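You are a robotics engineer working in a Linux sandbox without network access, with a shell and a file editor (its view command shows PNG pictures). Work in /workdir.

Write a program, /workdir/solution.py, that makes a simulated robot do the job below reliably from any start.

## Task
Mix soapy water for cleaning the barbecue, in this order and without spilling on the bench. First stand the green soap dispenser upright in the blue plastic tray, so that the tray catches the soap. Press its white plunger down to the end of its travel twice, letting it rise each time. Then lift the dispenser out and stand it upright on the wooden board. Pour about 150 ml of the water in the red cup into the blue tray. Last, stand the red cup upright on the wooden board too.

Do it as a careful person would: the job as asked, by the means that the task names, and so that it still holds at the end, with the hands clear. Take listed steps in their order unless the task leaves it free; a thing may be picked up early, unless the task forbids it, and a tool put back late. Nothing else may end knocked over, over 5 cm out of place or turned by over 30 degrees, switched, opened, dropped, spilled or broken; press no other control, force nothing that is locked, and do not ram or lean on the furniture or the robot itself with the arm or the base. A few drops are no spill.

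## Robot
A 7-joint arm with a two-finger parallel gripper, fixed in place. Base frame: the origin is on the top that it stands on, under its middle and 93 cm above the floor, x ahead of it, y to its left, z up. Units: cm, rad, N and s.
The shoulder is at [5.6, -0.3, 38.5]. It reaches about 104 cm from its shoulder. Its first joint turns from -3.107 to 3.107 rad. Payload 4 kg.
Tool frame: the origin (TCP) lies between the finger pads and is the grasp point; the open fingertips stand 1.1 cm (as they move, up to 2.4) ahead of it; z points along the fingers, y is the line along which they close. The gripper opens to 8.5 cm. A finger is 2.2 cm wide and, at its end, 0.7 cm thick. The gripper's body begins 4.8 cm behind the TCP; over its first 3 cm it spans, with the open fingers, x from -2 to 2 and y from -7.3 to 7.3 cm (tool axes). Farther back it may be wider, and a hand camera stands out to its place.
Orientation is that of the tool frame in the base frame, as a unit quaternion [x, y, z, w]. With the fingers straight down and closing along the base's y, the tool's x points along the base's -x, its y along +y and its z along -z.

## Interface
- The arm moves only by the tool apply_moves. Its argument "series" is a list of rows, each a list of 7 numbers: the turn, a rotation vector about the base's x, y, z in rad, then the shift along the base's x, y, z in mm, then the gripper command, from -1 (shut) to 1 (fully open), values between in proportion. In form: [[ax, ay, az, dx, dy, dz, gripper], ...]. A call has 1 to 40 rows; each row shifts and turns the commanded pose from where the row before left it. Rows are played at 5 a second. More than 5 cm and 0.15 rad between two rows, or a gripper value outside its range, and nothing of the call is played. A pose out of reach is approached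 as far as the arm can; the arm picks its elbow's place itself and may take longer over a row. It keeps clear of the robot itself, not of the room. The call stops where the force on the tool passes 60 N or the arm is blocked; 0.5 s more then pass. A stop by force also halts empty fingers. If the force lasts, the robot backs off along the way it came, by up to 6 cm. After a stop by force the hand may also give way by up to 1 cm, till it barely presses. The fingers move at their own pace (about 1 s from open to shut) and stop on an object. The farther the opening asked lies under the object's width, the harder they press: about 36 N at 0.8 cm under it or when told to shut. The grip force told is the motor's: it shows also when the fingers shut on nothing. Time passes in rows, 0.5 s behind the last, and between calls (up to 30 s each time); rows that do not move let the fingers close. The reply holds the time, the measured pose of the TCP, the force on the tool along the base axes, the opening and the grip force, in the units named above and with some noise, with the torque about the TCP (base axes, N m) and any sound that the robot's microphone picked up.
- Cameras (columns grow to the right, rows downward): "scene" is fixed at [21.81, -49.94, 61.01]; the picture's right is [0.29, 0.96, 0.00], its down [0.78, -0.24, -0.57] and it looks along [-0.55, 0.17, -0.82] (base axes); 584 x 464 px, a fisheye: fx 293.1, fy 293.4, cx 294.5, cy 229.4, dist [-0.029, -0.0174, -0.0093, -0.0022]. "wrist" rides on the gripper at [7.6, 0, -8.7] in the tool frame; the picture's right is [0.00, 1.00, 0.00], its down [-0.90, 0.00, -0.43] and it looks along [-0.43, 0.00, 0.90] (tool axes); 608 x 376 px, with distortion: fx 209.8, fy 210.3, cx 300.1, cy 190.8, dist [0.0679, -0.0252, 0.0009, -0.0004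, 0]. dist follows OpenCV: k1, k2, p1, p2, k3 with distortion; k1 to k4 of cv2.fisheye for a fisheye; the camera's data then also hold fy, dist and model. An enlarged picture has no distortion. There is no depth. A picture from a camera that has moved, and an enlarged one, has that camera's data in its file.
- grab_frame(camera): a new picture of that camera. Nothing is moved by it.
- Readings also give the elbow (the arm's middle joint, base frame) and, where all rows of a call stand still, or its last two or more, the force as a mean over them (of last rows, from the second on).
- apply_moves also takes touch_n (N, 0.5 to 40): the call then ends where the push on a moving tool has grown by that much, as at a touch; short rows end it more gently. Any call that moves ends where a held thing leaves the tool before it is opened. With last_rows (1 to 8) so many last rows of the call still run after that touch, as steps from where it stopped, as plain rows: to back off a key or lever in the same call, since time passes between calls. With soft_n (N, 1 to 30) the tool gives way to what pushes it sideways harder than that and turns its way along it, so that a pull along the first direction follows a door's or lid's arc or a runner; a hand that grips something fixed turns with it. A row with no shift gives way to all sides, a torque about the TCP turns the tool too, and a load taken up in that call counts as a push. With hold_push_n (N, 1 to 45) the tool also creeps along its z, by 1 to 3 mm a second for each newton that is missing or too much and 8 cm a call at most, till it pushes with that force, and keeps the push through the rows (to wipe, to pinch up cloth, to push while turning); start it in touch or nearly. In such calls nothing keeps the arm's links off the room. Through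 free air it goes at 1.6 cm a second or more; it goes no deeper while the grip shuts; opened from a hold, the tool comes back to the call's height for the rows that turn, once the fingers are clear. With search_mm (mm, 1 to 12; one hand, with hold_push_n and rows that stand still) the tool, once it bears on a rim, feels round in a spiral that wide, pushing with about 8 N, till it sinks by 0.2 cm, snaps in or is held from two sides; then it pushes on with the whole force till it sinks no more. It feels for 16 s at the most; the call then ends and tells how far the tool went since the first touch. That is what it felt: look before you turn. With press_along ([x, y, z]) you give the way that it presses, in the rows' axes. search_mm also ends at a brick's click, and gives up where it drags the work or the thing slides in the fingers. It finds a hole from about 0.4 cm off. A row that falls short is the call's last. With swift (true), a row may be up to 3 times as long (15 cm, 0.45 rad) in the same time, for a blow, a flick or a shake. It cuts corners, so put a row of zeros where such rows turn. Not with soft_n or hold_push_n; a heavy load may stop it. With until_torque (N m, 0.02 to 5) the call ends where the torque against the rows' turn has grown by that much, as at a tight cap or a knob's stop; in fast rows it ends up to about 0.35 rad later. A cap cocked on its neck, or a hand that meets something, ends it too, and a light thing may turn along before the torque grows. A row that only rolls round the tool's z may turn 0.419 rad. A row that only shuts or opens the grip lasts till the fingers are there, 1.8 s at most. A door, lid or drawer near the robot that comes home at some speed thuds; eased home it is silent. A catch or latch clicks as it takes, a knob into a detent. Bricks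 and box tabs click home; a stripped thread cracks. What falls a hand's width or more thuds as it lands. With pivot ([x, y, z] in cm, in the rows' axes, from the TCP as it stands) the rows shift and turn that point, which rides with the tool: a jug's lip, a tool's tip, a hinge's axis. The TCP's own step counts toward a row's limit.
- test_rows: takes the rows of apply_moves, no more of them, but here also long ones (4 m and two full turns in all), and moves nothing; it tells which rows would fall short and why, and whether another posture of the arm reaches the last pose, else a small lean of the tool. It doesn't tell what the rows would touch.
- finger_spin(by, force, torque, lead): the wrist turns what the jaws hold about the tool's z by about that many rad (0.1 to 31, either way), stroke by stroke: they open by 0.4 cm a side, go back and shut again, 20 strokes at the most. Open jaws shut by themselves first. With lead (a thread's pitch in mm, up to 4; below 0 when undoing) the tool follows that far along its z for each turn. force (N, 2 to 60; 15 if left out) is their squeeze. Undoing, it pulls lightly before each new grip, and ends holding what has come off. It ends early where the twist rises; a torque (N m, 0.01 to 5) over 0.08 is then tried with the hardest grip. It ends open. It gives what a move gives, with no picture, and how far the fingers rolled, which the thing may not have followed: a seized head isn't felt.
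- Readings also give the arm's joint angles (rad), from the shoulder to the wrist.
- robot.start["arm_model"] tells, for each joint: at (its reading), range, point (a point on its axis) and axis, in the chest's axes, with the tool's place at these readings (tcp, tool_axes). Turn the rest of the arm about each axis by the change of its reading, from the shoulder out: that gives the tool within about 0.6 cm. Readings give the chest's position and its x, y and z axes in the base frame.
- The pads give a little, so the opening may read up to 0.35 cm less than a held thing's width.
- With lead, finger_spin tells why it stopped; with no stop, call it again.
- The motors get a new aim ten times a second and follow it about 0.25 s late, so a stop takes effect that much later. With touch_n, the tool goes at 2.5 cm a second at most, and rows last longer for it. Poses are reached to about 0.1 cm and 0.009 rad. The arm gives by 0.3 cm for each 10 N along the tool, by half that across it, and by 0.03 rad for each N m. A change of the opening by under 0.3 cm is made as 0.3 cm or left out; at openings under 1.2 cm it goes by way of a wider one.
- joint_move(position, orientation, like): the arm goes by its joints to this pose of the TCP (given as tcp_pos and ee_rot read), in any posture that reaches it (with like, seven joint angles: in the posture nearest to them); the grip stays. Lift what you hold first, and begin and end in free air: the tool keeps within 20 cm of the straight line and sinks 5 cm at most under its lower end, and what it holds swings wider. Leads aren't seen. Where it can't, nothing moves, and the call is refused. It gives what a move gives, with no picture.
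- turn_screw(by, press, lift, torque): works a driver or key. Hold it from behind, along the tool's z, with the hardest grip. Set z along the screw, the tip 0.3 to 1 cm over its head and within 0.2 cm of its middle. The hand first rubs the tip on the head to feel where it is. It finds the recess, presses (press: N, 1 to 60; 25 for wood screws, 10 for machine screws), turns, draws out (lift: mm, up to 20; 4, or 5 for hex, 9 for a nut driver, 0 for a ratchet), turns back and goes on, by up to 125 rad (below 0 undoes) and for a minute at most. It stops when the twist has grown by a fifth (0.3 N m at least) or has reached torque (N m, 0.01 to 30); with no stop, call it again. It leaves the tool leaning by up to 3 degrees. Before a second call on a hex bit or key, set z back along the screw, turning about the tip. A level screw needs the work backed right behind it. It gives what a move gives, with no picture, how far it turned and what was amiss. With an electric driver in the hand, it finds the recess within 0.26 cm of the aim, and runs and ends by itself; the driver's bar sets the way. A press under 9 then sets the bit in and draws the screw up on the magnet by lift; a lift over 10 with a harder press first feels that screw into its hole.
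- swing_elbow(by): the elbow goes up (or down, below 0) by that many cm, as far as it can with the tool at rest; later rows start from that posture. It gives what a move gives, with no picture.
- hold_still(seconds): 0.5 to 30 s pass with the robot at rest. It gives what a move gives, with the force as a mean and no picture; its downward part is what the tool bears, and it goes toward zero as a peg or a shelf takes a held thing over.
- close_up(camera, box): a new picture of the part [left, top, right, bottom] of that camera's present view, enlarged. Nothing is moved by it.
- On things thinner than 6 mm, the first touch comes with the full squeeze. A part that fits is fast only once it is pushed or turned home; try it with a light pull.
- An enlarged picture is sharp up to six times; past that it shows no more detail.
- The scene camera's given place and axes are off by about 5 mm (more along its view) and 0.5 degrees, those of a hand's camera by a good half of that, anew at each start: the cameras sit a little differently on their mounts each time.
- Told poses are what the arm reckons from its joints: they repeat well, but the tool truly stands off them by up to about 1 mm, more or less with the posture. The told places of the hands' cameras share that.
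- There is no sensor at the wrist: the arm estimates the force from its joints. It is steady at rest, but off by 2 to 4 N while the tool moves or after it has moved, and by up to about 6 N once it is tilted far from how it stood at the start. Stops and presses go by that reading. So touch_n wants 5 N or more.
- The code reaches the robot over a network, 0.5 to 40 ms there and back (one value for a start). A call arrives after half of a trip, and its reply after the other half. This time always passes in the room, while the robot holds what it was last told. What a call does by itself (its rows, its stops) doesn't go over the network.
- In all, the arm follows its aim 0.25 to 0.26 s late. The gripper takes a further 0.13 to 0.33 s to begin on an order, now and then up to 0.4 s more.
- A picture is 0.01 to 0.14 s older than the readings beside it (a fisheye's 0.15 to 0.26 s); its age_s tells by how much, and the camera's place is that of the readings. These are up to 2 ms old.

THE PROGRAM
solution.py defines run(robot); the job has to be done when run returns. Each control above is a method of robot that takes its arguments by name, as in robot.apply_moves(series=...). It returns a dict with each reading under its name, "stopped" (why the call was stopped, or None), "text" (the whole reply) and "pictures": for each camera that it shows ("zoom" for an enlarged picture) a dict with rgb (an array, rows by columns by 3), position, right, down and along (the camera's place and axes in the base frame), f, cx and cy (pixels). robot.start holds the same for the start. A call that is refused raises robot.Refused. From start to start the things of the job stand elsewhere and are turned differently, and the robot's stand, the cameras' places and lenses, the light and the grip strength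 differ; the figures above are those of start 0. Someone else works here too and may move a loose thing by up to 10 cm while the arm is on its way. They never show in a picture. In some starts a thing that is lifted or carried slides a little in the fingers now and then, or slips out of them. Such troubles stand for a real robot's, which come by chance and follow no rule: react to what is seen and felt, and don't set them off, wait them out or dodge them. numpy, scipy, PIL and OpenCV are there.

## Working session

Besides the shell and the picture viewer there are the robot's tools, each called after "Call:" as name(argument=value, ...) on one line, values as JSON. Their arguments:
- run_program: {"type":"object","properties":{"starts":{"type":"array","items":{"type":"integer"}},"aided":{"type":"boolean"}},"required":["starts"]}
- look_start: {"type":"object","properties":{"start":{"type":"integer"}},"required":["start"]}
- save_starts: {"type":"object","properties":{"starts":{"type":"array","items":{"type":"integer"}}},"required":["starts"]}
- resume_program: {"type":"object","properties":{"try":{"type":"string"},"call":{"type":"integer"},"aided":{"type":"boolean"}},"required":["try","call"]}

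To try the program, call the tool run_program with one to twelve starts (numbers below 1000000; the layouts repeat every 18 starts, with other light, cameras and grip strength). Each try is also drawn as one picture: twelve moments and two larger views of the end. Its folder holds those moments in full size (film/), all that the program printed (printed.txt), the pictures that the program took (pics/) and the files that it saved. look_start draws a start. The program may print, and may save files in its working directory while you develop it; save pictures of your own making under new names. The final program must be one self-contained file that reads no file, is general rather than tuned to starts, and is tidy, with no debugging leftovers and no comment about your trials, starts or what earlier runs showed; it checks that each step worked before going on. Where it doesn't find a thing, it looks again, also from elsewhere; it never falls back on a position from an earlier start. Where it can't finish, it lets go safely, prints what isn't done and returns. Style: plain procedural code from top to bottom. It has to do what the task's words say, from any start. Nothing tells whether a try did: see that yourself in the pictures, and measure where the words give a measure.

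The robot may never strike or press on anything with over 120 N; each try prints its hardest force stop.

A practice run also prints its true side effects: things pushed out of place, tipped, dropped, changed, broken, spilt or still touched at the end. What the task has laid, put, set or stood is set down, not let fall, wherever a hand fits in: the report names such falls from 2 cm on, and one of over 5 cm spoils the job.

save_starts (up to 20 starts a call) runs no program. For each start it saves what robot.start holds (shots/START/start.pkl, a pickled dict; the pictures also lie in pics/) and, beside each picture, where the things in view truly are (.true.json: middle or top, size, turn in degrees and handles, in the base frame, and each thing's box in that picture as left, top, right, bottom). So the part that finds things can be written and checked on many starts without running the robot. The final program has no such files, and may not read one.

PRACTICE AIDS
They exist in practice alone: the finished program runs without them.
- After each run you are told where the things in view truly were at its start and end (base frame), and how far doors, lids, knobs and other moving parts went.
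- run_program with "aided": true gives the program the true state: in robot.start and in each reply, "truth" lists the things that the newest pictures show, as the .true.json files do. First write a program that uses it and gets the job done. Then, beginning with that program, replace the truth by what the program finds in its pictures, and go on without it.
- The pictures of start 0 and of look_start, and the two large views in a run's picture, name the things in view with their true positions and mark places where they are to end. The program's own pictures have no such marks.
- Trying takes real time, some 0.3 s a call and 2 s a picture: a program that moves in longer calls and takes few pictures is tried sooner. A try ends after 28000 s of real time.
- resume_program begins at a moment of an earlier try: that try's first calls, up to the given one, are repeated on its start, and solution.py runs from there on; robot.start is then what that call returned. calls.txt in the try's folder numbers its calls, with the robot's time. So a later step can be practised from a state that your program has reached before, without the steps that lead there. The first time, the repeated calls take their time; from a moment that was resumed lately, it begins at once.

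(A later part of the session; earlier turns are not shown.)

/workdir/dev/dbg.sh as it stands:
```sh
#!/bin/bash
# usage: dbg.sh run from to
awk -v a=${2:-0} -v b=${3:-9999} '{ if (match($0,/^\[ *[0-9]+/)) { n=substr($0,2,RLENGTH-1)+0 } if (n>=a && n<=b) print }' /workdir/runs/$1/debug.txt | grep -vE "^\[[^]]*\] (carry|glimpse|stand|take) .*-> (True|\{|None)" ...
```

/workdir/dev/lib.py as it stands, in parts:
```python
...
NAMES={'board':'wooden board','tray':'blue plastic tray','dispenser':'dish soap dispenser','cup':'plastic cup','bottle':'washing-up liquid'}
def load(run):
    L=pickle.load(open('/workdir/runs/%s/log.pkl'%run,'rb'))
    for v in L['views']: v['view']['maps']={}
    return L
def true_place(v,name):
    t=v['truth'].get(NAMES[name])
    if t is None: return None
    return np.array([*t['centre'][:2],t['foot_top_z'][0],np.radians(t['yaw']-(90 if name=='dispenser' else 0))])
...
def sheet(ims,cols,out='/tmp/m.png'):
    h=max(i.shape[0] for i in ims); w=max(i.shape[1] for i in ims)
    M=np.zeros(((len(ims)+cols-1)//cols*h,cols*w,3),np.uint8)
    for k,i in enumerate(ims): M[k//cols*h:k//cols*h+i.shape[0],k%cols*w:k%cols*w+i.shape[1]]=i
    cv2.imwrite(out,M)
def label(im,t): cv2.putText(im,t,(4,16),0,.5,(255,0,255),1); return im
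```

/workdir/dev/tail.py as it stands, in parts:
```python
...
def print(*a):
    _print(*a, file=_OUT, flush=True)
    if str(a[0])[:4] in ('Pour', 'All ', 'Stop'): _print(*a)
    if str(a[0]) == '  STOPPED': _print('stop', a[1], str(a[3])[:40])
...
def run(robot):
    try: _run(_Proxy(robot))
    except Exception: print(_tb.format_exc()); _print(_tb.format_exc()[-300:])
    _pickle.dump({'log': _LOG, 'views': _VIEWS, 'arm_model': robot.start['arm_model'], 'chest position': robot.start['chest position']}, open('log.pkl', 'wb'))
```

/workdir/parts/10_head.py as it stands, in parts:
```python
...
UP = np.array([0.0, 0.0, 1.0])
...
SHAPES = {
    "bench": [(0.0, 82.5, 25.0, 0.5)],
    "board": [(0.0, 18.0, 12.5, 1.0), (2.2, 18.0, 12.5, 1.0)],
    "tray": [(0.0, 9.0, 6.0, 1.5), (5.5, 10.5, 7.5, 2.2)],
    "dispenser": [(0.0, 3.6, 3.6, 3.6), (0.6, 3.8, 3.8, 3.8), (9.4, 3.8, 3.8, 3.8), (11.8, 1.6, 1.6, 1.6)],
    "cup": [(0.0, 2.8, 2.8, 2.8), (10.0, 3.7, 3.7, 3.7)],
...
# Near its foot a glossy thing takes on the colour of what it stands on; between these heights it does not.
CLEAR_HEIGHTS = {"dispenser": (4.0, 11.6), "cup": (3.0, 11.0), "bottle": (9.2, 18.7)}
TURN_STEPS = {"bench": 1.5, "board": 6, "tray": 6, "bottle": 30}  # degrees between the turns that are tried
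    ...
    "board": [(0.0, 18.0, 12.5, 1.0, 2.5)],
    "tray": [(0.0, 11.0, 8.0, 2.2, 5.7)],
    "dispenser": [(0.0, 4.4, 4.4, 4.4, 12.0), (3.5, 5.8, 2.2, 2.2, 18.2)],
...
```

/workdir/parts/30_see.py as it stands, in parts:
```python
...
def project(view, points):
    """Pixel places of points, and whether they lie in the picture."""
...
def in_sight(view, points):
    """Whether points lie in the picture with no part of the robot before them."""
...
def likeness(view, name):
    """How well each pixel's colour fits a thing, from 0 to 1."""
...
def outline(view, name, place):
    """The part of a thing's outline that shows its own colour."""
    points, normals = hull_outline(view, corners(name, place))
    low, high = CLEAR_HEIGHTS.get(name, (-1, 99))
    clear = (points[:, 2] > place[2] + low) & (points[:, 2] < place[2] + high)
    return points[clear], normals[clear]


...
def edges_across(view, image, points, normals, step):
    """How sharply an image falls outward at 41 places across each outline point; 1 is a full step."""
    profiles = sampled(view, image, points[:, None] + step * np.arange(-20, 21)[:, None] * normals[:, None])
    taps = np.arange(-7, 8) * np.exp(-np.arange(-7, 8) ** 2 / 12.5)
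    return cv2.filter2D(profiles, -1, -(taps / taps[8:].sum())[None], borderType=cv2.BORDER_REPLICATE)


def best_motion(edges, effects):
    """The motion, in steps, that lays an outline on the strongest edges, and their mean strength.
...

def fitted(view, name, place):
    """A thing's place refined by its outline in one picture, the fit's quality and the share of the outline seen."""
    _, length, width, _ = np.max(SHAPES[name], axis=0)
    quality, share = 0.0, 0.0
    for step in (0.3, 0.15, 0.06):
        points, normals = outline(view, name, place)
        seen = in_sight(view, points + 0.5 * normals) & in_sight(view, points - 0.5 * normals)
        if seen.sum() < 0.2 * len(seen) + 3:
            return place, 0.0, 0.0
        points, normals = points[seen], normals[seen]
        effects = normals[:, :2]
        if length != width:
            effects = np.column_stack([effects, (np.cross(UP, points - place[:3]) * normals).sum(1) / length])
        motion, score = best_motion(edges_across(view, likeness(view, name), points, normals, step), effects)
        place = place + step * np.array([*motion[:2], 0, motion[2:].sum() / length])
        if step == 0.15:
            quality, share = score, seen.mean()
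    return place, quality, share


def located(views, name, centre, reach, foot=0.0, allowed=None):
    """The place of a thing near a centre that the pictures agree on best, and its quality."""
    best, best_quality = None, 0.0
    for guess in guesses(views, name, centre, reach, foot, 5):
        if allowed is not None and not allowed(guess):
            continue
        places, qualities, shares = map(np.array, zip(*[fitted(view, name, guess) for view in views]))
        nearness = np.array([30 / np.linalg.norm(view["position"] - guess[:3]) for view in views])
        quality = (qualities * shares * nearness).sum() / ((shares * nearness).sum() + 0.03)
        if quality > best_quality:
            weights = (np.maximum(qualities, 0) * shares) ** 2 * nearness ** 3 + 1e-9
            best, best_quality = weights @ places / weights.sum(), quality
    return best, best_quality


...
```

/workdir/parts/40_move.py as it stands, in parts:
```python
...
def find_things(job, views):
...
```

```bash
cd /workdir && dev/dbg.sh 021_start15 0 90 150; dev/dbg.sh 021_start11 130 200 150 | grep -E "load|water|tip"; cd dev; OMP_NUM_THREADS=1 python inhand.py 021_start15 021_start11 | cut -c1-150
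```

```text
[ 14 25.7s] travel {cost: 1.87} tcp [32.13 2.86 32.16] w 8.52 q [ 0.95 0.86 1.32 1.74 -0.33 1.72 -2.26]
[ 19 32.2s] travel {cost: 0.99} tcp [28.46 21.81 39.08] w 8.52 q [ 0.93 0.12 0.04 1.8 0.13 1.34 -2.33]
[ 25 41.2s] travel {cost: 0.96} tcp [42.08 36.95 36.86] w 8.52 q [ 0.85 0.27 -0.04 1.77 0.25 0.71 -0.53]
 spout 270 clarity 1.00
[ 26 41.2s] find benc@(38.0,28.0) unkn@(38.0,28.0) tray(-0.09,0.40,-1) boar(-0.05,-0.14,-0) disp(0.31,0.42,-2) cup(-0.02,0.33)
[ 27 45.1s] travel {cost: 0.68} tcp [49.68 39.53 31.13] w 8.52 q [ 0.79 0.48 0. 1.64 0.19 0.61 -0.39]
[ 28 45.1s] look disp(0.08,0.27,-2) q0.59 s1.00 m0.3 
 spout 272 clarity 1.17
[ 33 54.3s] travel {dip: 0.58, turn: 4.57, heading: 0.17, cost: 3.83} tcp [48.16 42.78 14.12] w 8.52 q [ 0.83 1.07 -0.48 1.93 -1.05 -1.24 0.43]
[ 34 54.3s] look disp(0.72,0.27,0) q0.92 s1.00 m0.6 
[ 36 55.5s] look disp(0.59,0.18,0) q0.92 s1.00 m0.2 
[ 38 58.4s] look disp(0.46,0.18,0) q0.88 s1.00 m0.1 
[ 40 63.9s] close_in [dispenser] -> True tcp [58.39 44.44 7.61] w 7.44 q [ 0.73 1.23 -0.38 1.66 -0.92 -1.06 0.52]
[ 42 65.6s] load grip 7.3 foot z 5.8 true 5.5 tilt 0
[ 53 80.0s] travel {cost: 3.08} tcp [51.83 35.65 14.01] w 7.44 q [ 0.5 1.07 0.45 1.77 1.42 -1.31 -0.45]
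[ 54 80.0s] look tray(-1.61,-0.11,-0) q0.86 s0.33 m1.6 
[ 56 81.2s] look tray(-2.36,-0.76,-0) q0.90 s0.34 m1.0 
[ 58 82.4s] look tray(-3.86,-1.89,-1) q0.89 s0.36 m1.9 
[ 60 83.6s] look tray(-3.86,-1.89,-1) q0.89 s0.36 m0.0 
[ 61 83.6s] load grip 7.3 foot z 6.7 true 6.4 tilt 0
[ 69 96.0s] travel {dip: 0.58, turn: 4.57, cost: 0.83} tcp [28.72 39.95 16.18] w 7.44 q [ 0.78 1.02 0.45 1.78 1.86 -1.47 -0.27]
[ 70 96.0s] scene look MOVED tray(0.22,0.82,-0)
[ 71 96.0s] route [ 0.34 1.16 0. 1.31 1.97 -1.14 -0.76] cost 1.22
[ 81 110.7s] travel {cost: 3.36} tcp [51.44 40.35 13.96] w 7.39 q [ 0.56 1.12 0.46 1.58 1.52 -1.35 -0.57]
[ 82 110.7s] look tray(-2.24,-1.08,-1) q0.89 s0.38 m3.1 
[ 84 111.9s] look tray(-3.42,-2.37,-1) q0.93 s0.37 m1.7 
[ 86 113.1s] look tray(-3.42,-2.37,-1) q0.93 s0.37 m0.0 
[ 87 113.1s] load grip 7.8 foot z 6.1 true 5.6 tilt 2
[ 87 113.1s] route [ 0.82 1.04 0.45 1.67 1.97 -1.53 -0.3 ] cost 1.22
[146 208.1s] load grip 7.2 foot z 5.6 true 5.5 tilt 1
[155 216.2s] load grip 7.2 foot z 6.8 true 6.8 tilt 0
[168 232.1s] load grip 7.3 foot z 8.0 true 8.0 tilt 0
[169 232.1s] water 198 lean 1 true tilt 0
[173 248.7s] tip 71.6
[175 250.7s] load grip 6.6 foot z 8.5 true 8.3 tilt 3
[176 250.7s] water 78 lean -3 true tilt 3
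[180 267.2s] tip 80.8
[182 269.2s] load grip 6.6 foot z 8.0 true 7.7 tilt 3
[183 269.2s] water 30 lean -3 true tilt 3
[198 291.1s] load grip 6.2 foot z 7.8 true 7.8 tilt 0
021_start15
  40 apply_ 63.9 z 7.6 dip 33 w 7.44 F 41.6  ser rel [ 0.   -0.04 -1.01] tilt 0 
  64 joint_ 89.0 z 12.8 dip 33 w 7.44 F 41.4  MOVED  tray [-1.   0.7  0. ] since 63, tcp 19 off 
  65 joint_ 90.8 z 13.8 dip 33 w 7.44 F 41.3  MOVED  tray [-1.   0.5  0. ] since 64, tcp 18 off 
  79 joint_ 107.5 z 13.9 dip 33 w 7.39 F 39.9  ser rel [-0.15  0.02 -1.55] tilt 3 
  91 joint_ 121.5 z 17.0 dip 33 w 7.39 F 39.4  ser rel [-0.21  0.03 -2.16] tilt 4 
  115 joint_ 149.1 z 16.7 dip 33 w 7.39 F 38.0  ser rel [-0.14 -0.01 -2.63] tilt 5 
  124 joint_ 160.7 z 16.2 dip 33 w 7.39 F 38.2  ser rel [-0.22 -0.01 -2.95] tilt 5 
  141 joint_ 180.3 z 17.6 dip 33 w 7.37 F 38.2  ser rel [-0.22  0.07 -3.61] tilt 5 
021_start11
  31 apply_ 51.1 z 7.6 dip 33 w 7.48 F 23.2  ser rel [-0.11  0.01 -0.99] tilt 0 
  44 joint_ 65.0 z 15.5 dip 33 w 7.41 F 22.1  ser rel [-0.21  0.03 -1.42] tilt 1 
  96 apply_ 141.4 z 8.0 dip 27 w 7.48 F 18.9  ser rel [-0.13  0.01 -1.03] tilt 0 
  104 joint_ 152.4 z 14.5 dip 27 w 7.43 F 23.1  ser rel [-0.25  0.05 -1.36] tilt 0 
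  144 apply_ 206.3 z 7.2 dip 38 w 7.0 F 23.6  cup rel [ 0.16 -0.05 -2.24] tilt 0 
  171 apply_ 241.0 z 13.9 dip 70 w 6.96 F 23.3  cup rel [ 1.8   0.01 -1.05] tilt 68 
  173 apply_ 248.7 z 15.2 dip 38 w 6.87 F 23.8  cup rel [ 0.72 -0.   -1.65] tilt 3 
  178 apply_ 259.5 z 13.2 dip 61 w 6.87 F 23.7  cup rel [ 1.5   0.04 -0.86] tilt 78 
  180 apply_ 267.2 z 14.6 dip 38 w 6.87 F 23.1  cup rel [ 0.65  0.02 -1.63] tilt 3 
  187 joint_ 278.8 z 14.4 dip 38 w 6.76 F 23.8  cup rel [ 0.77  0.04 -1.13] tilt 0 
```

```bash
cd /workdir/dev && cat > sv.py <<'EOF'
"""sv.py run name n1 n2 ...: believed (red) and true (green) outline"""
from lib import *
L=load(sys.argv[1]); name=sys.argv[2]; ims=[]
for n in map(int,sys.argv[3:]):
    v=[v for v in L['views'] if v['n']==n][0]; V=v['view']; im=V['rgb'][...,::-1].copy()
    t=true_place(v,name)
    for p,c in ((v['things'].get(name),(0,0,255)),(t,(0,255,0))):
        if p is None: continue
        P,N=outline(V,name,p); ok=in_sight(V,P+.5*N)&in_sight(V,P-.5*N); u,w,ins=project(V,P)
        for a,b,o,i in zip(u,w,ok,ins):
            if i: cv2.circle(im,(int(a),int(b)),2 if o else 0,c,-1)
    ims.append(label(im,str(n)))
sheet(ims,2)
EOF
python sv.py 021_start15 tray 54 60
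```

```text
(no output)
```

View /tmp/m.png

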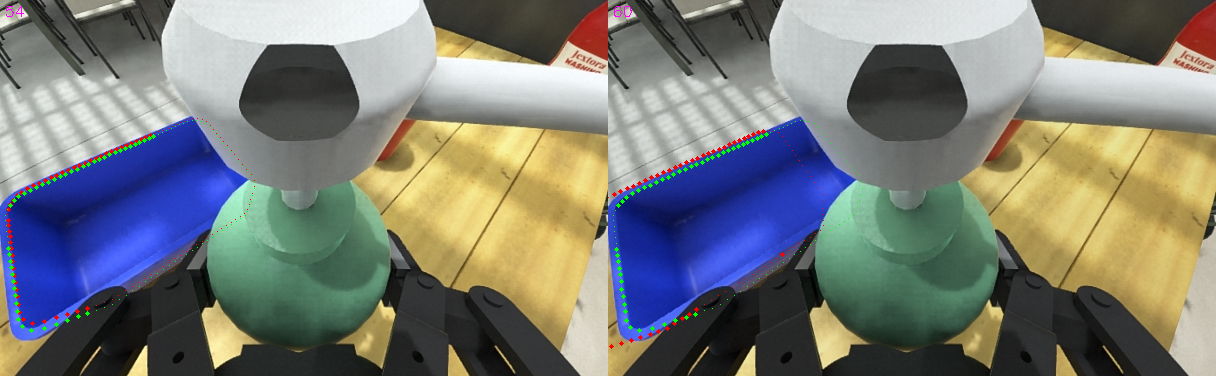

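```bash
cd /workdir/dev && cat > sc1.py <<'EOF'
from lib import *
import os
def firm(view,name,place):
    points, normals = outline(view, name, place)
    seen = in_sight(view, points + 0.5 * normals) & in_sight(view, points - 0.5 * normals)
    if seen.sum()<5: return 0
    n=len(points); points, normals = points[seen], normals[seen]
    _, length, width, _ = np.max(SHAPES[name], axis=0)
    effects = normals[:, :2]
    if length != width: effects = np.column_stack([effects, (np.cross(UP, points - place[:3]) * normals).sum(1) / length])
    e=np.clip(edges_across(view, likeness(view, name), points, normals, 0.15)[:,16:25].max(1),0,1)
    return np.sqrt(max(np.linalg.eigvalsh(effects.T*e@effects/n)[0],0))
W={'tray':[], 'board':[]}
for run in sorted(os.listdir('/workdir/runs')):
    if run[:3] not in ('020','021'): continue
    L=load(run); o=run[4:].ljust(8)
    for name in ('tray','board'):
        o+=' | '; first=None
        for v in L['views']:
            V=v['view']; t=true_place(v,name)
            if t is None: continue
            if V['rgb'].shape[:2]==(464,584):
                p,q,s=fitted(V,name,t); e=(p-t)[:2]
                if first is None: first=e; o+='e%.1f '%np.linalg.norm(e)
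                o+='(%.0f %.0f %.0f d%.1f)'%(10*q,10*s,100*firm(V,name,p),np.linalg.norm(e-first))
            elif v.get('wanted')==name:
                p=t
                for _ in range(3): p,q,s=fitted(V,name,p)
                W[name].append((bool(v['held']),q,s,firm(V,name,p),np.linalg.norm((p-t)[:2])))
    print(o)
for name,w in W.items():
    w=np.array(w)
    for held in (0,1):
        x=w[w[:,0]==held]; print(name,held,len(x),'share',np.percentile(x[:,2],[0,10,50]),'firm',np.percentile(x[:,3],[0,10,50]),'err',np.percentile(x[:,4],[50,90,100]))
    print(w[w[:,4]>1.0][:,1:].round(2).tolist())
EOF
OMP_NUM_THREADS=1 python sc1.py | cut -c1-200
```

```text
start10  | e1.3 (6 10 30 d0.0)(6 8 29 d0.5)(7 10 30 d0.2)(7 6 24 d0.5)(7 10 31 d0.2) | e1.3 (3 4 7 d0.0)(3 4 6 d0.0)(3 2 4 d0.3)(2 4 5 d1.1)(0 0 2 d1.3)
start11  | e3.3 (7 10 27 d0.0)(7 8 25 d0.1)(7 10 27 d0.0)(7 9 25 d0.1)(7 10 27 d0.0)(7 10 27 d0.0)(7 10 27 d0.0)(7 10 27 d0.0)(7 10 27 d0.0)(7 10 27 d0.0)(7 10 27 d0.0)(7 10 27 d0.0) | e2.4 (1 10 12 d
start12  | e0.9 (7 10 30 d0.0)(7 8 28 d0.1)(7 10 30 d0.1)(7 9 29 d0.1)(7 10 30 d0.1) | e0.8 (4 10 28 d0.0)(4 10 29 d0.2)(4 8 25 d0.0)(3 10 28 d0.2)(4 8 27 d0.3)
start13  | e1.4 (7 10 30 d0.0)(6 7 26 d0.0)(8 5 16 d0.6) | e0.8 (4 5 17 d0.0)(4 5 17 d0.1)(5 4 16 d0.0)
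start14  | e1.4 (7 10 25 d0.0)(7 8 24 d0.0)(9 3 11 d0.1)(7 9 24 d0.0)(7 10 25 d0.0) | e1.2 (5 8 24 d0.0)(5 8 24 d0.0)(5 6 19 d0.1)(5 8 23 d0.0)(4 4 13 d0.2)
start3   | e1.6 (8 10 25 d0.0)(7 6 20 d0.1)(8 10 25 d0.1)(8 4 11 d0.2)(8 10 25 d0.0) | e0.0 (0 0 0 d0.0)(0 0 0 d0.0)(0 0 0 d0.0)(0 0 0 d0.0)(0 0 0 d0.0)
start4   | e0.6 (6 10 38 d0.0)(7 8 32 d0.1)(6 4 18 d0.9)(7 7 31 d0.7)(8 5 18 d0.1) | e0.5 (4 10 30 d0.0)(4 10 30 d0.0)(4 8 24 d0.2)(4 10 30 d0.0)(4 8 23 d0.0)
start5   | e1.8 (8 6 21 d0.0)(6 3 10 d1.8)(0 0 0 d1.8) | e1.8 (4 4 10 d0.0)(4 4 8 d0.1)(4 3 4 d0.0)
start6   | e0.7 (5 10 32 d0.0)(7 6 30 d1.5)(5 10 32 d0.0)(6 7 31 d1.1)(5 10 32 d0.0) | e0.6 (6 10 34 d0.0)(6 10 34 d0.0)(5 8 30 d0.1)(5 10 34 d0.0)(5 8 30 d0.0)
start7   | e0.5 (8 10 28 d0.0)(8 8 26 d0.1)(7 10 28 d0.0)(8 7 24 d0.4)(7 10 28 d0.1) | e0.3 (4 10 31 d0.0)(4 10 31 d0.0)(4 6 25 d0.4)(4 10 31 d0.0)(4 9 28 d0.1)
start8   | e2.1 (6 7 30 d0.0)(6 5 21 d1.1)(6 7 30 d0.0)(8 4 23 d1.1)(6 7 29 d0.0) | e2.7 (4 10 27 d0.0)(4 10 27 d0.1)(4 9 25 d0.0)(4 10 25 d0.1)(4 5 21 d0.0)
start9   | e0.3 (7 10 33 d0.0)(7 7 28 d0.1)(7 10 33 d0.0)(7 8 30 d0.1)(7 10 33 d0.0) | e1.8 (3 10 25 d0.0)(3 9 25 d0.0)(3 9 24 d1.4)(3 9 23 d1.4)(3 7 18 d1.4)
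start11  | e3.3 (7 10 27 d0.0)(7 8 25 d0.1)(7 10 27 d0.1)(7 9 25 d0.1)(7 10 27 d0.1) | e2.4 (1 10 12 d0.0)(2 5 9 d0.7)(1 6 9 d0.9)(1 6 9 d0.6)(1 8 11 d0.3)
start13  | e1.4 (7 10 30 d0.0)(7 8 25 d0.8)(7 10 31 d0.1)(7 8 29 d0.1)(7 10 31 d0.1) | e0.8 (4 5 17 d0.0)(4 5 18 d0.1)(4 4 15 d0.2)(3 5 16 d0.1)(4 3 9 d0.2)
start15  | e0.8 (9 10 38 d0.0)(9 8 32 d0.1)(9 7 32 d0.1)(9 8 32 d0.1)(9 7 32 d0.1) | e1.6 (4 10 28 d0.0)(4 6 15 d0.2)(4 6 11 d1.4)(4 6 12 d0.6)(4 6 9 d1.2)
start16  | e0.2 (7 10 32 d0.0)(7 8 27 d1.1)(7 10 32 d0.0)(8 3 12 d0.1)(8 8 27 d0.1) | e1.1 (4 10 31 d0.0)(4 10 31 d0.0)(4 8 25 d0.0)(3 10 28 d0.1)(4 7 25 d0.1)
start17  | e2.0 (8 10 28 d0.0)(7 8 25 d0.2)(7 5 16 d0.4)(0 0 3 d0.8)(8 10 27 d0.1) | e1.1 (4 4 11 d0.0)(4 4 12 d0.0)(4 3 7 d0.0)(4 4 11 d0.0)(5 2 6 d0.0)
start4   | e0.6 (6 10 38 d0.0)(7 8 34 d0.1)(7 6 20 d0.8)(7 7 27 d0.7)(9 4 15 d0.7) | e0.5 (4 10 30 d0.0)(4 10 30 d0.0)(4 8 24 d0.1)(4 10 30 d0.1)(4 8 24 d0.0)
start5   | e1.8 (8 6 21 d0.0)(7 3 11 d0.1)(7 6 20 d0.1)(6 4 13 d0.0)(7 6 20 d0.7) | e1.8 (4 4 10 d0.0)(4 4 10 d0.1)(0 0 3 d1.8)(3 4 9 d0.1)(0 0 0 d1.8)
start7   | e0.5 (8 10 28 d0.0)(8 8 26 d0.2)(7 3 6 d0.5)(7 9 28 d0.1)(7 10 28 d0.1) | e0.3 (4 10 31 d0.0)(4 10 31 d0.0)(4 6 25 d0.2)(4 10 30 d0.3)(4 7 27 d0.4)
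tray 0 40 share [1. 1. 1.] firm [0.29 0.33 0.36] err [0.6  0.79 0.99]
tray 1 92 share [0.   0.37 0.75] firm [0.   0.11 0.23] err [0.84 4.04 5.73]
[[0.7, 0.84, 0.26, 1.09], [0.78, 0.91, 0.3, 1.27], [0.78, 0.9, 0.29, 1.33], [0.77, 0.91, 0.3, 1.29], [0.71, 0.76, 0.24, 1.0], [0.71, 0.76, 0.24, 1.02], [0.89, 0.64, 0.21, 1.0], [0.89, 0.62, 0.2, 1.09]
board 0 41 share [0.9  0.92 0.95] firm [0.26 0.27 0.3 ] err [0.22 0.32 0.42]
board 1 56 share [0.45 0.5  0.69] firm [0.08 0.1  0.15] err [0.34 0.63 0.92]
[]
```

```bash
cd /workdir/dev && cat > tr1.py <<'EOF'
from lib import *
import lib, os
from scipy.optimize import minimize
VS=[]
for run in sorted(os.listdir('/workdir/runs')):
    if run[:3] not in ('020','021'): continue
    L=load(run)
    for v in L['views']:
        if v.get('wanted')=='tray' and not v['held']: 
            V=v['view']; likeness(V,'tray'); VS.append((V,true_place(v,'tray')))
VS=VS[::2]; print(len(VS))
def score(x,show=False):
    lib.SHAPES['tray']=[(0.0,x[4],x[5],1.5),(x[3]-x[6],x[0],x[1],x[2]),(x[3],x[0],x[1],x[2])]
    S=[];E=[]
    for V,t in VS:
        P,N=outline(V,'tray',t); ok=in_sight(V,P+.5*N)
        e=edges_across(V,likeness(V,'tray'),P[ok],N[ok],0.12); S.append(e[:,20].mean())
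        if show: p,q,s=fitted(V,'tray',t); E.append([np.linalg.norm((p-t)[:2]),q])
    if show: print(np.array(x),np.mean(S),np.percentile(E,[10,50,90],axis=0).T)
    return -np.mean(S)
x0=[10.5,7.5,2.2,5.5,9,6,.01]; score(x0,True)
r=minimize(score,[10.9,7.9,2.2,5.5,9,6,.3],method='Powell',options={'maxfev':500,'xtol':.02}); score(r.x,True)
EOF
OMP_NUM_THREADS=1 python tr1.py
```

```text
20
[10.5   7.5   2.2   5.5   9.    6.    0.01] 0.40305004 [[0.36 0.59 0.9 ]
 [0.47 0.54 0.67]]
[10.81  7.83  1.88  5.8   9.92  6.75  0.76] 0.82923746 [[0.08 0.21 0.26]
 [0.84 0.93 0.96]]
```

```bash
cd /workdir && cat > dev/ed.py <<'EOF'
def sub(f,a,b,cnt=1):
    import glob
    f=glob.glob('/workdir/parts/%s*'%f)[0]
    s=open(f).read(); assert s.count(a)>=1,(f,a); open(f,'w').write(s.replace(a,b) if cnt==0 else s.replace(a,b,cnt))
def between(f,a,b,new):
    import glob
    f=glob.glob('/workdir/parts/%s*'%f)[0]
    s=open(f).read(); i=s.index(a); j=s.index(b,i) if b else len(s); open(f,'w').write(s[:i]+new+s[j:])
EOF
cd dev && python - <<'EOF'
from ed import *
sub('10','''"tray": [(0.0, 9.0, 6.0, 1.5), (5.5, 10.5, 7.5, 2.2)],''','''"tray": [(0.0, 9.7, 6.6, 1.5), (5.05, 10.8, 7.8, 1.9), (5.8, 10.8, 7.8, 1.9)],''')
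sub('10','(0.0, 11.0, 8.0, 2.2, 5.7)','(0.0, 11.1, 8.1, 1.9, 5.9)')
between('30','def fitted(','def located(','''def fitted(view, name, place):
    """A thing's place refined by its outline in one picture, the fit's quality and the share of the outline seen.

    The share is that of the outline's hold on the place, in the direction in which most of it is hidden.
    """
    _, length, width, _ = np.max(SHAPES[name], axis=0)
    quality, share = 0.0, 0.0
    for step in (0.3, 0.15, 0.06):
        points, normals = outline(view, name, place)
        seen = in_sight(view, points + 0.5 * normals) & in_sight(view, points - 0.5 * normals)
        if seen.sum() < 0.2 * len(seen) + 3:
            return place, 0.0, 0.0
        effects = normals[:, :2]
        if length != width:
            effects = np.column_stack([effects, (np.cross(UP, points - place[:3]) * normals).sum(1) / length])
        edges = edges_across(view, likeness(view, name), points[seen], normals[seen], step)
        motion, score = best_motion(edges, effects[seen])
        place = place + step * np.array([*motion[:2], 0, motion[2:].sum() / length])
        if step == 0.15:
            quality, share = score, np.linalg.svd(np.linalg.qr(effects)[0][seen])[1][-1] ** 2
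    return place, quality, share


''')
EOF
cat > sc2.py <<'EOF'
from lib import *
import os
W={}
for run in sorted(os.listdir('/workdir/runs')):
    if run[:3] not in ('020','021'): continue
    L=load(run)
    for v in L['views']:
        V=v['view']; scene=V['rgb'].shape[:2]==(464,584)
        for name in (('tray','board') if scene else [v['wanted']] if v.get('wanted') else []):
            t=true_place(v,name)
            if t is None: continue
            p=t+[.3,.3,0,0]
            for _ in range(2): p,q,s=fitted(V,name,p)
            W.setdefault((name,'scene' if scene else 'held' if v['held'] else 'free'),[]).append((q,s,np.linalg.norm((p-t)[:2])))
for k,w in sorted(W.items()):
    w=np.array(w); o=''
    for a,b in ((0,.05),(.05,.1),(.1,.2),(.2,.35),(.35,.6),(.6,1.1)):
        x=w[(w[:,1]>=a)&(w[:,1]<b)]
        if len(x): o+=' | s>%.2f n%d q%.2f e%.1f/%.1f'%(a,len(x),np.median(x[:,0]),np.median(x[:,2]),x[:,2].max())
    print(k,o)
EOF
OMP_NUM_THREADS=1 python sc2.py
```

```text
('board', 'free')  | s>0.60 n41 q0.47 e0.2/0.4
('board', 'held')  | s>0.05 n1 q0.44 e0.6/0.6 | s>0.10 n9 q0.68 e0.4/0.6 | s>0.20 n11 q0.61 e0.5/0.9 | s>0.35 n32 q0.44 e0.3/0.8 | s>0.60 n3 q0.39 e0.3/0.3
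('board', 'scene')  | s>0.00 n12 q0.00 e0.4/1.8 | s>0.05 n9 q0.39 e1.8/2.3 | s>0.10 n8 q0.41 e1.4/2.7 | s>0.20 n3 q0.50 e1.0/1.1 | s>0.35 n24 q0.38 e1.0/5.2 | s>0.60 n47 q0.38 e1.0/5.7
('cup', 'free')  | s>0.60 n79 q0.93 e0.1/0.5
('dispenser', 'free')  | s>0.60 n249 q0.90 e0.5/2.1
('tray', 'free')  | s>0.60 n40 q0.95 e0.2/0.4
('tray', 'held')  | s>0.00 n14 q0.86 e0.4/0.5 | s>0.05 n4 q0.90 e0.3/0.3 | s>0.10 n2 q1.00 e0.6/0.7 | s>0.20 n21 q0.96 e0.1/1.1 | s>0.35 n43 q0.80 e0.4/2.1 | s>0.60 n8 q0.70 e0.4/0.5
('tray', 'scene')  | s>0.00 n4 q0.33 e1.4/1.9 | s>0.05 n4 q0.88 e0.8/1.2 | s>0.10 n7 q0.92 e0.9/1.8 | s>0.20 n5 q0.94 e1.3/1.5 | s>0.35 n12 q0.80 e1.4/2.5 | s>0.60 n71 q0.61 e0.9/4.5
```

```bash
cd /workdir/dev && cat > tr2.py <<'EOF'
from lib import *
import lib, os
from scipy.optimize import minimize
VS=[]
for run in sorted(os.listdir('/workdir/runs')):
    if run[:3] not in ('021',): continue
    L=load(run)
    for v in L['views']:
        if v.get('wanted')=='dispenser' and not v['held'] and v['truth'][NAMES['dispenser']]['tilt']==0: 
            V=v['view']; likeness(V,'dispenser'); VS.append((V,true_place(v,'dispenser'),run,v['n']))
        if v.get('wanted')=='tray' and v['held']:
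            t=true_place(v,'tray'); p,q,s=fitted(v['view'],'tray',t); p,q,s=fitted(v['view'],'tray',p)
            if np.linalg.norm((p-t)[:2])>1: print(run,v['n'],p-t,q,s)
print(len(VS))
def score(x,show=False):
    lib.SHAPES['dispenser']=[(0.0,3.6,3.6,3.6),(0.6,x[0],x[0],x[0]),(x[1],x[0],x[0],x[0]),(x[2],x[3],x[3],x[3]),(x[4],x[5],x[5],x[5])]
    S=[];E=[]
    for V,t,run,n in VS[::1 if show else 3]:
        P,N=outline(V,'dispenser',t); ok=in_sight(V,P+.5*N)
        e=edges_across(V,likeness(V,'dispenser'),P[ok],N[ok],0.07); S.append(e[:,20].mean())
        if show:
            p,q,s=fitted(V,'dispenser',t); d=t[:3]-V['position']; d[2]=0; d/=np.linalg.norm(d); E.append([(p-t)[:3]@d,np.cross(d,(p-t)[:3])[2],q])
    if show: print(np.array(x),np.mean(S),np.percentile(E,[0,10,50,90,100],axis=0).T)
    return -np.mean(S)
x0=[3.8,9.4,10.6,2.7,11.8,1.6]; score(x0,True)
r=minimize(score,x0,method='Powell',options={'maxfev':500,'xtol':.02}); score(r.x,True)
EOF
OMP_NUM_THREADS=1 python tr2.py
```

```text
021_start11 152 [ 2.01 -0.21  0.    0.  ] 0.7242925913132788 0.5364006544809232
021_start11 154 [ 2.01 -0.21  0.    0.  ] 0.7239581140264507 0.5365794202116522
92
[ 3.8  9.4 10.6  2.7 11.8  1.6] 0.52714396 [[-0.35 -0.08  0.48  0.75  0.9 ]
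 [-0.27 -0.13  0.03  0.17  0.23]
 [ 0.53  0.66  0.9   0.94  0.97]]Traceback (most recent call last):
  File "/workdir/dev/tr2.py", line 26, in <module>
    r=minimize(score,x0,method='Powell',options={'maxfev':500,'xtol':.02}); score(r.x,True)
    res = _minimize_powell(fun, x0, args, callback, bounds, **options)
    fval, x, direc1 = _linesearch_powell(func, x, direc1,
                      ~~~~~~~~~~~~~~~~~~^^^^^^^^^^^^^^^^^
                                         tol=xtol * 100,
                                         ^^^^^^^^^^^^^^^
                                         lower_bound=lower_bound,
                                         ^^^^^^^^^^^^^^^^^^^^^^^^
                                         upper_bound=upper_bound,
                                         ^^^^^^^^^^^^^^^^^^^^^^^^
                                         fval=fval)
                                         ^^^^^^^^^^
    res = _recover_from_bracket_error(_minimize_scalar_brent,
                                      myfunc, None, tuple(), xtol=tol)
    res = solver(fun, bracket, args, **options)
    brent.optimize()
    ~~~~~~~~~~~~~~^^
    xa, xb, xc, fa, fb, fc, funcalls = self.get_bracket_info()
                                       ~~~~~~~~~~~~~~~~~~~~~^^
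    xa, xb, xc, fa, fb, fc, funcalls = bracket(func, args=args)
                                       ~~~~~~~^^^^^^^^^^^^^^^^^
    fb = func(*(xb,) + args)
    return func(p + alpha*xi)
    fx = function(np.copy(x), *(wrapper_args + args))
  File "/workdir/dev/tr2.py", line 20, in score
    e=edges_across(V,likeness(V,'dispenser'),P[ok],N[ok],0.07); S.append(e[:,20].mean())
  File "<string>", line 492, in edges_across
  File "<string>", line 415, in sampled
cv2.error: OpenCV(4.12.0) /io/opencv/modules/imgproc/src/imgwarp.cpp:1703: error: (-215:Assertion failed) !_map1.empty() in function 'remap'
```

```bash
cd /workdir/dev && sed -i "s/^r=minimize.*/r=minimize(score,x0,method='Nelder-Mead',options={'maxfev':500,'initial_simplex':np.vstack([x0,x0+.25*np.eye(6)])}); score(r.x,True)/" tr2.py && OMP_NUM_THREADS=1 python tr2.py 2>&1 | tail -6; python sv.py 021_start11 tray 152
```

```text
[ 3.8  9.4 10.6  2.7 11.8  1.6] 0.52714396 [[-0.35 -0.08  0.48  0.75  0.9 ]
 [-0.27 -0.13  0.03  0.17  0.23]
 [ 0.53  0.66  0.9   0.94  0.97]]
[ 3.69  9.9  10.54  2.51 12.29  1.86] 0.6707762 [[-0.47 -0.2   0.    0.21  0.33]
 [-0.25 -0.11  0.02  0.16  0.22]
 [ 0.56  0.66  0.89  0.95  0.99]]
```

View /tmp/m.png

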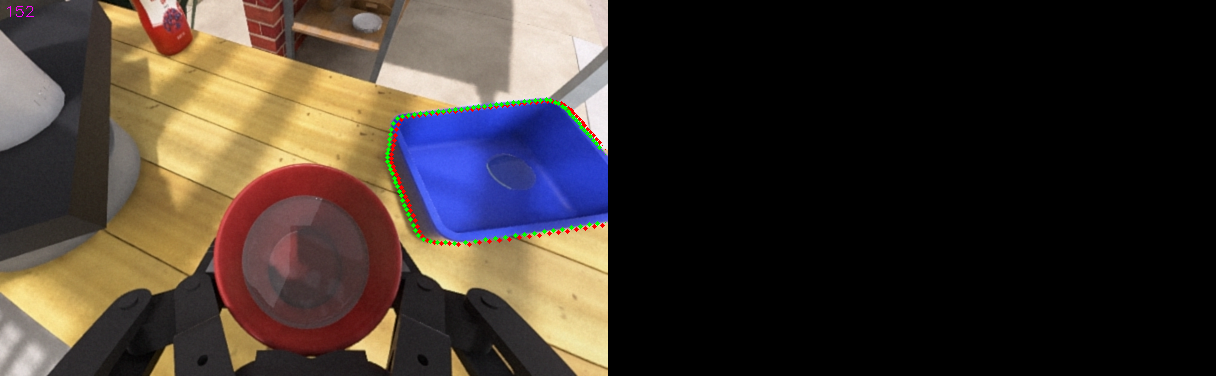

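```bash
cd /workdir/dev && python - <<'EOF'
from ed import *
sub('10','''[(0.0, 3.6, 3.6, 3.6), (0.6, 3.8, 3.8, 3.8), (9.4, 3.8, 3.8, 3.8), (11.8, 1.6, 1.6, 1.6)]''','''[(0.0, 3.6, 3.6, 3.6), (0.6, 3.7, 3.7, 3.7), (9.9, 3.7, 3.7, 3.7), (12.3, 1.8, 1.8, 1.8)]''')
sub('10','CLEAR_HEIGHTS = {"dispenser": (4.0, 11.6),','CLEAR_HEIGHTS = {"tray": (4.5, 7.0), "dispenser": (4.0, 11.6),')
EOF
OMP_NUM_THREADS=1 python sc2.py; cat only_survey.py | head -20; ls *.py | tr '\n' ' '
```

```text
('board', 'free')  | s>0.60 n41 q0.47 e0.2/0.4
('board', 'held')  | s>0.05 n1 q0.44 e0.6/0.6 | s>0.10 n9 q0.68 e0.4/0.6 | s>0.20 n11 q0.61 e0.5/0.9 | s>0.35 n32 q0.44 e0.3/0.8 | s>0.60 n3 q0.39 e0.3/0.3
('board', 'scene')  | s>0.00 n12 q0.00 e0.4/1.8 | s>0.05 n9 q0.39 e1.8/2.3 | s>0.10 n8 q0.41 e1.4/2.7 | s>0.20 n3 q0.50 e1.0/1.1 | s>0.35 n24 q0.38 e1.0/5.2 | s>0.60 n47 q0.38 e1.0/5.7
('cup', 'free')  | s>0.60 n79 q0.93 e0.1/0.5
('dispenser', 'free')  | s>0.60 n249 q0.90 e0.2/2.2
('tray', 'free')  | s>0.60 n40 q0.95 e0.2/0.5
('tray', 'held')  | s>0.00 n14 q1.00 e0.5/0.7 | s>0.05 n6 q1.00 e0.2/0.8 | s>0.10 n1 q0.99 e0.7/0.7 | s>0.20 n6 q0.98 e0.3/0.5 | s>0.35 n42 q0.99 e0.3/0.7 | s>0.60 n23 q0.98 e0.4/0.5
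('tray', 'scene')  | s>0.00 n5 q0.00 e0.4/0.8 | s>0.05 n6 q0.91 e1.2/1.3 | s>0.10 n5 q0.93 e0.4/0.9 | s>0.20 n16 q0.89 e1.3/2.4 | s>0.35 n17 q0.87 e0.5/1.6 | s>0.60 n54 q0.89 e0.7/2.5
def stand(*a): raise RuntimeError('survey only')
b1.py b2.py base.py bt1.py bt2.py bt3.py bt4.py bt5.py bt6.py cal_pour.py cam.py cs1.py cs2.py cs3.py ed.py fake.py fing.py ih1.py ih2.py ih3.py inhand.py kin.py lib.py lv1.py lv2.py mont.py nets.py nets2.py only_survey.py pe1.py pl1.py sc1.py sc2.py slips.py sv.py t1.py t10.py t11.py t12.py t2.py t3.py t4.py t5.py t6.py t7.py t8.py t9.py tail.py tq.py tr1.py tr2.py zm.py 
```

```bash
cd /workdir/dev && cat > reg.py <<'EOF'
"""Survey regression on logged views."""
from lib import *
import os, multiprocessing as mp
def one(run):
    L=load(run); vs=[]
    for v in L['views']:
        if 'tray' in v['things']: break
        vs.append(v)
    else: return None
    job={'things':{'bench':v['things']['bench']}}; views=[x['view'] for x in vs]
    find_things(job,views); o={}
    for n in ('tray','board','dispenser','cup'):
        t=next((true_place(x,n) for x in vs[::-1] if NAMES[n] in x['truth']),None)
        if t is None: continue
        p=job['things'].get(n)
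        o[n]=99 if p is None else np.linalg.norm((p-t)[:2])
    return run,o
if __name__=='__main__':
    runs=[r for r in sorted(os.listdir('/workdir/runs')) if r[:3]>=sys.argv[1] and os.path.exists('/workdir/runs/%s/log.pkl'%r)]
    R=[r for r in mp.Pool(2).map(one,runs) if r]
    for n in ('tray','board','dispenser','cup'):
        e=np.array([o[n] for _,o in R if n in o]); print(n,len(e),np.percentile(e,[50,90,100]),[(r,round(o[n],1)) for r,o in R if o.get(n,0)>1.2])
EOF
OMP_NUM_THREADS=1 timeout 570 python reg.py 018
```

```text
tray 28 [0.19 0.43 0.63] []
board 28 [0.4  0.88 1.35] [('019_start200', np.float64(1.4))]
dispenser 28 [0.27 0.46 0.56] []
cup 28 [ 0.34  0.78 99.  ] [('019_start202', 99)]
```

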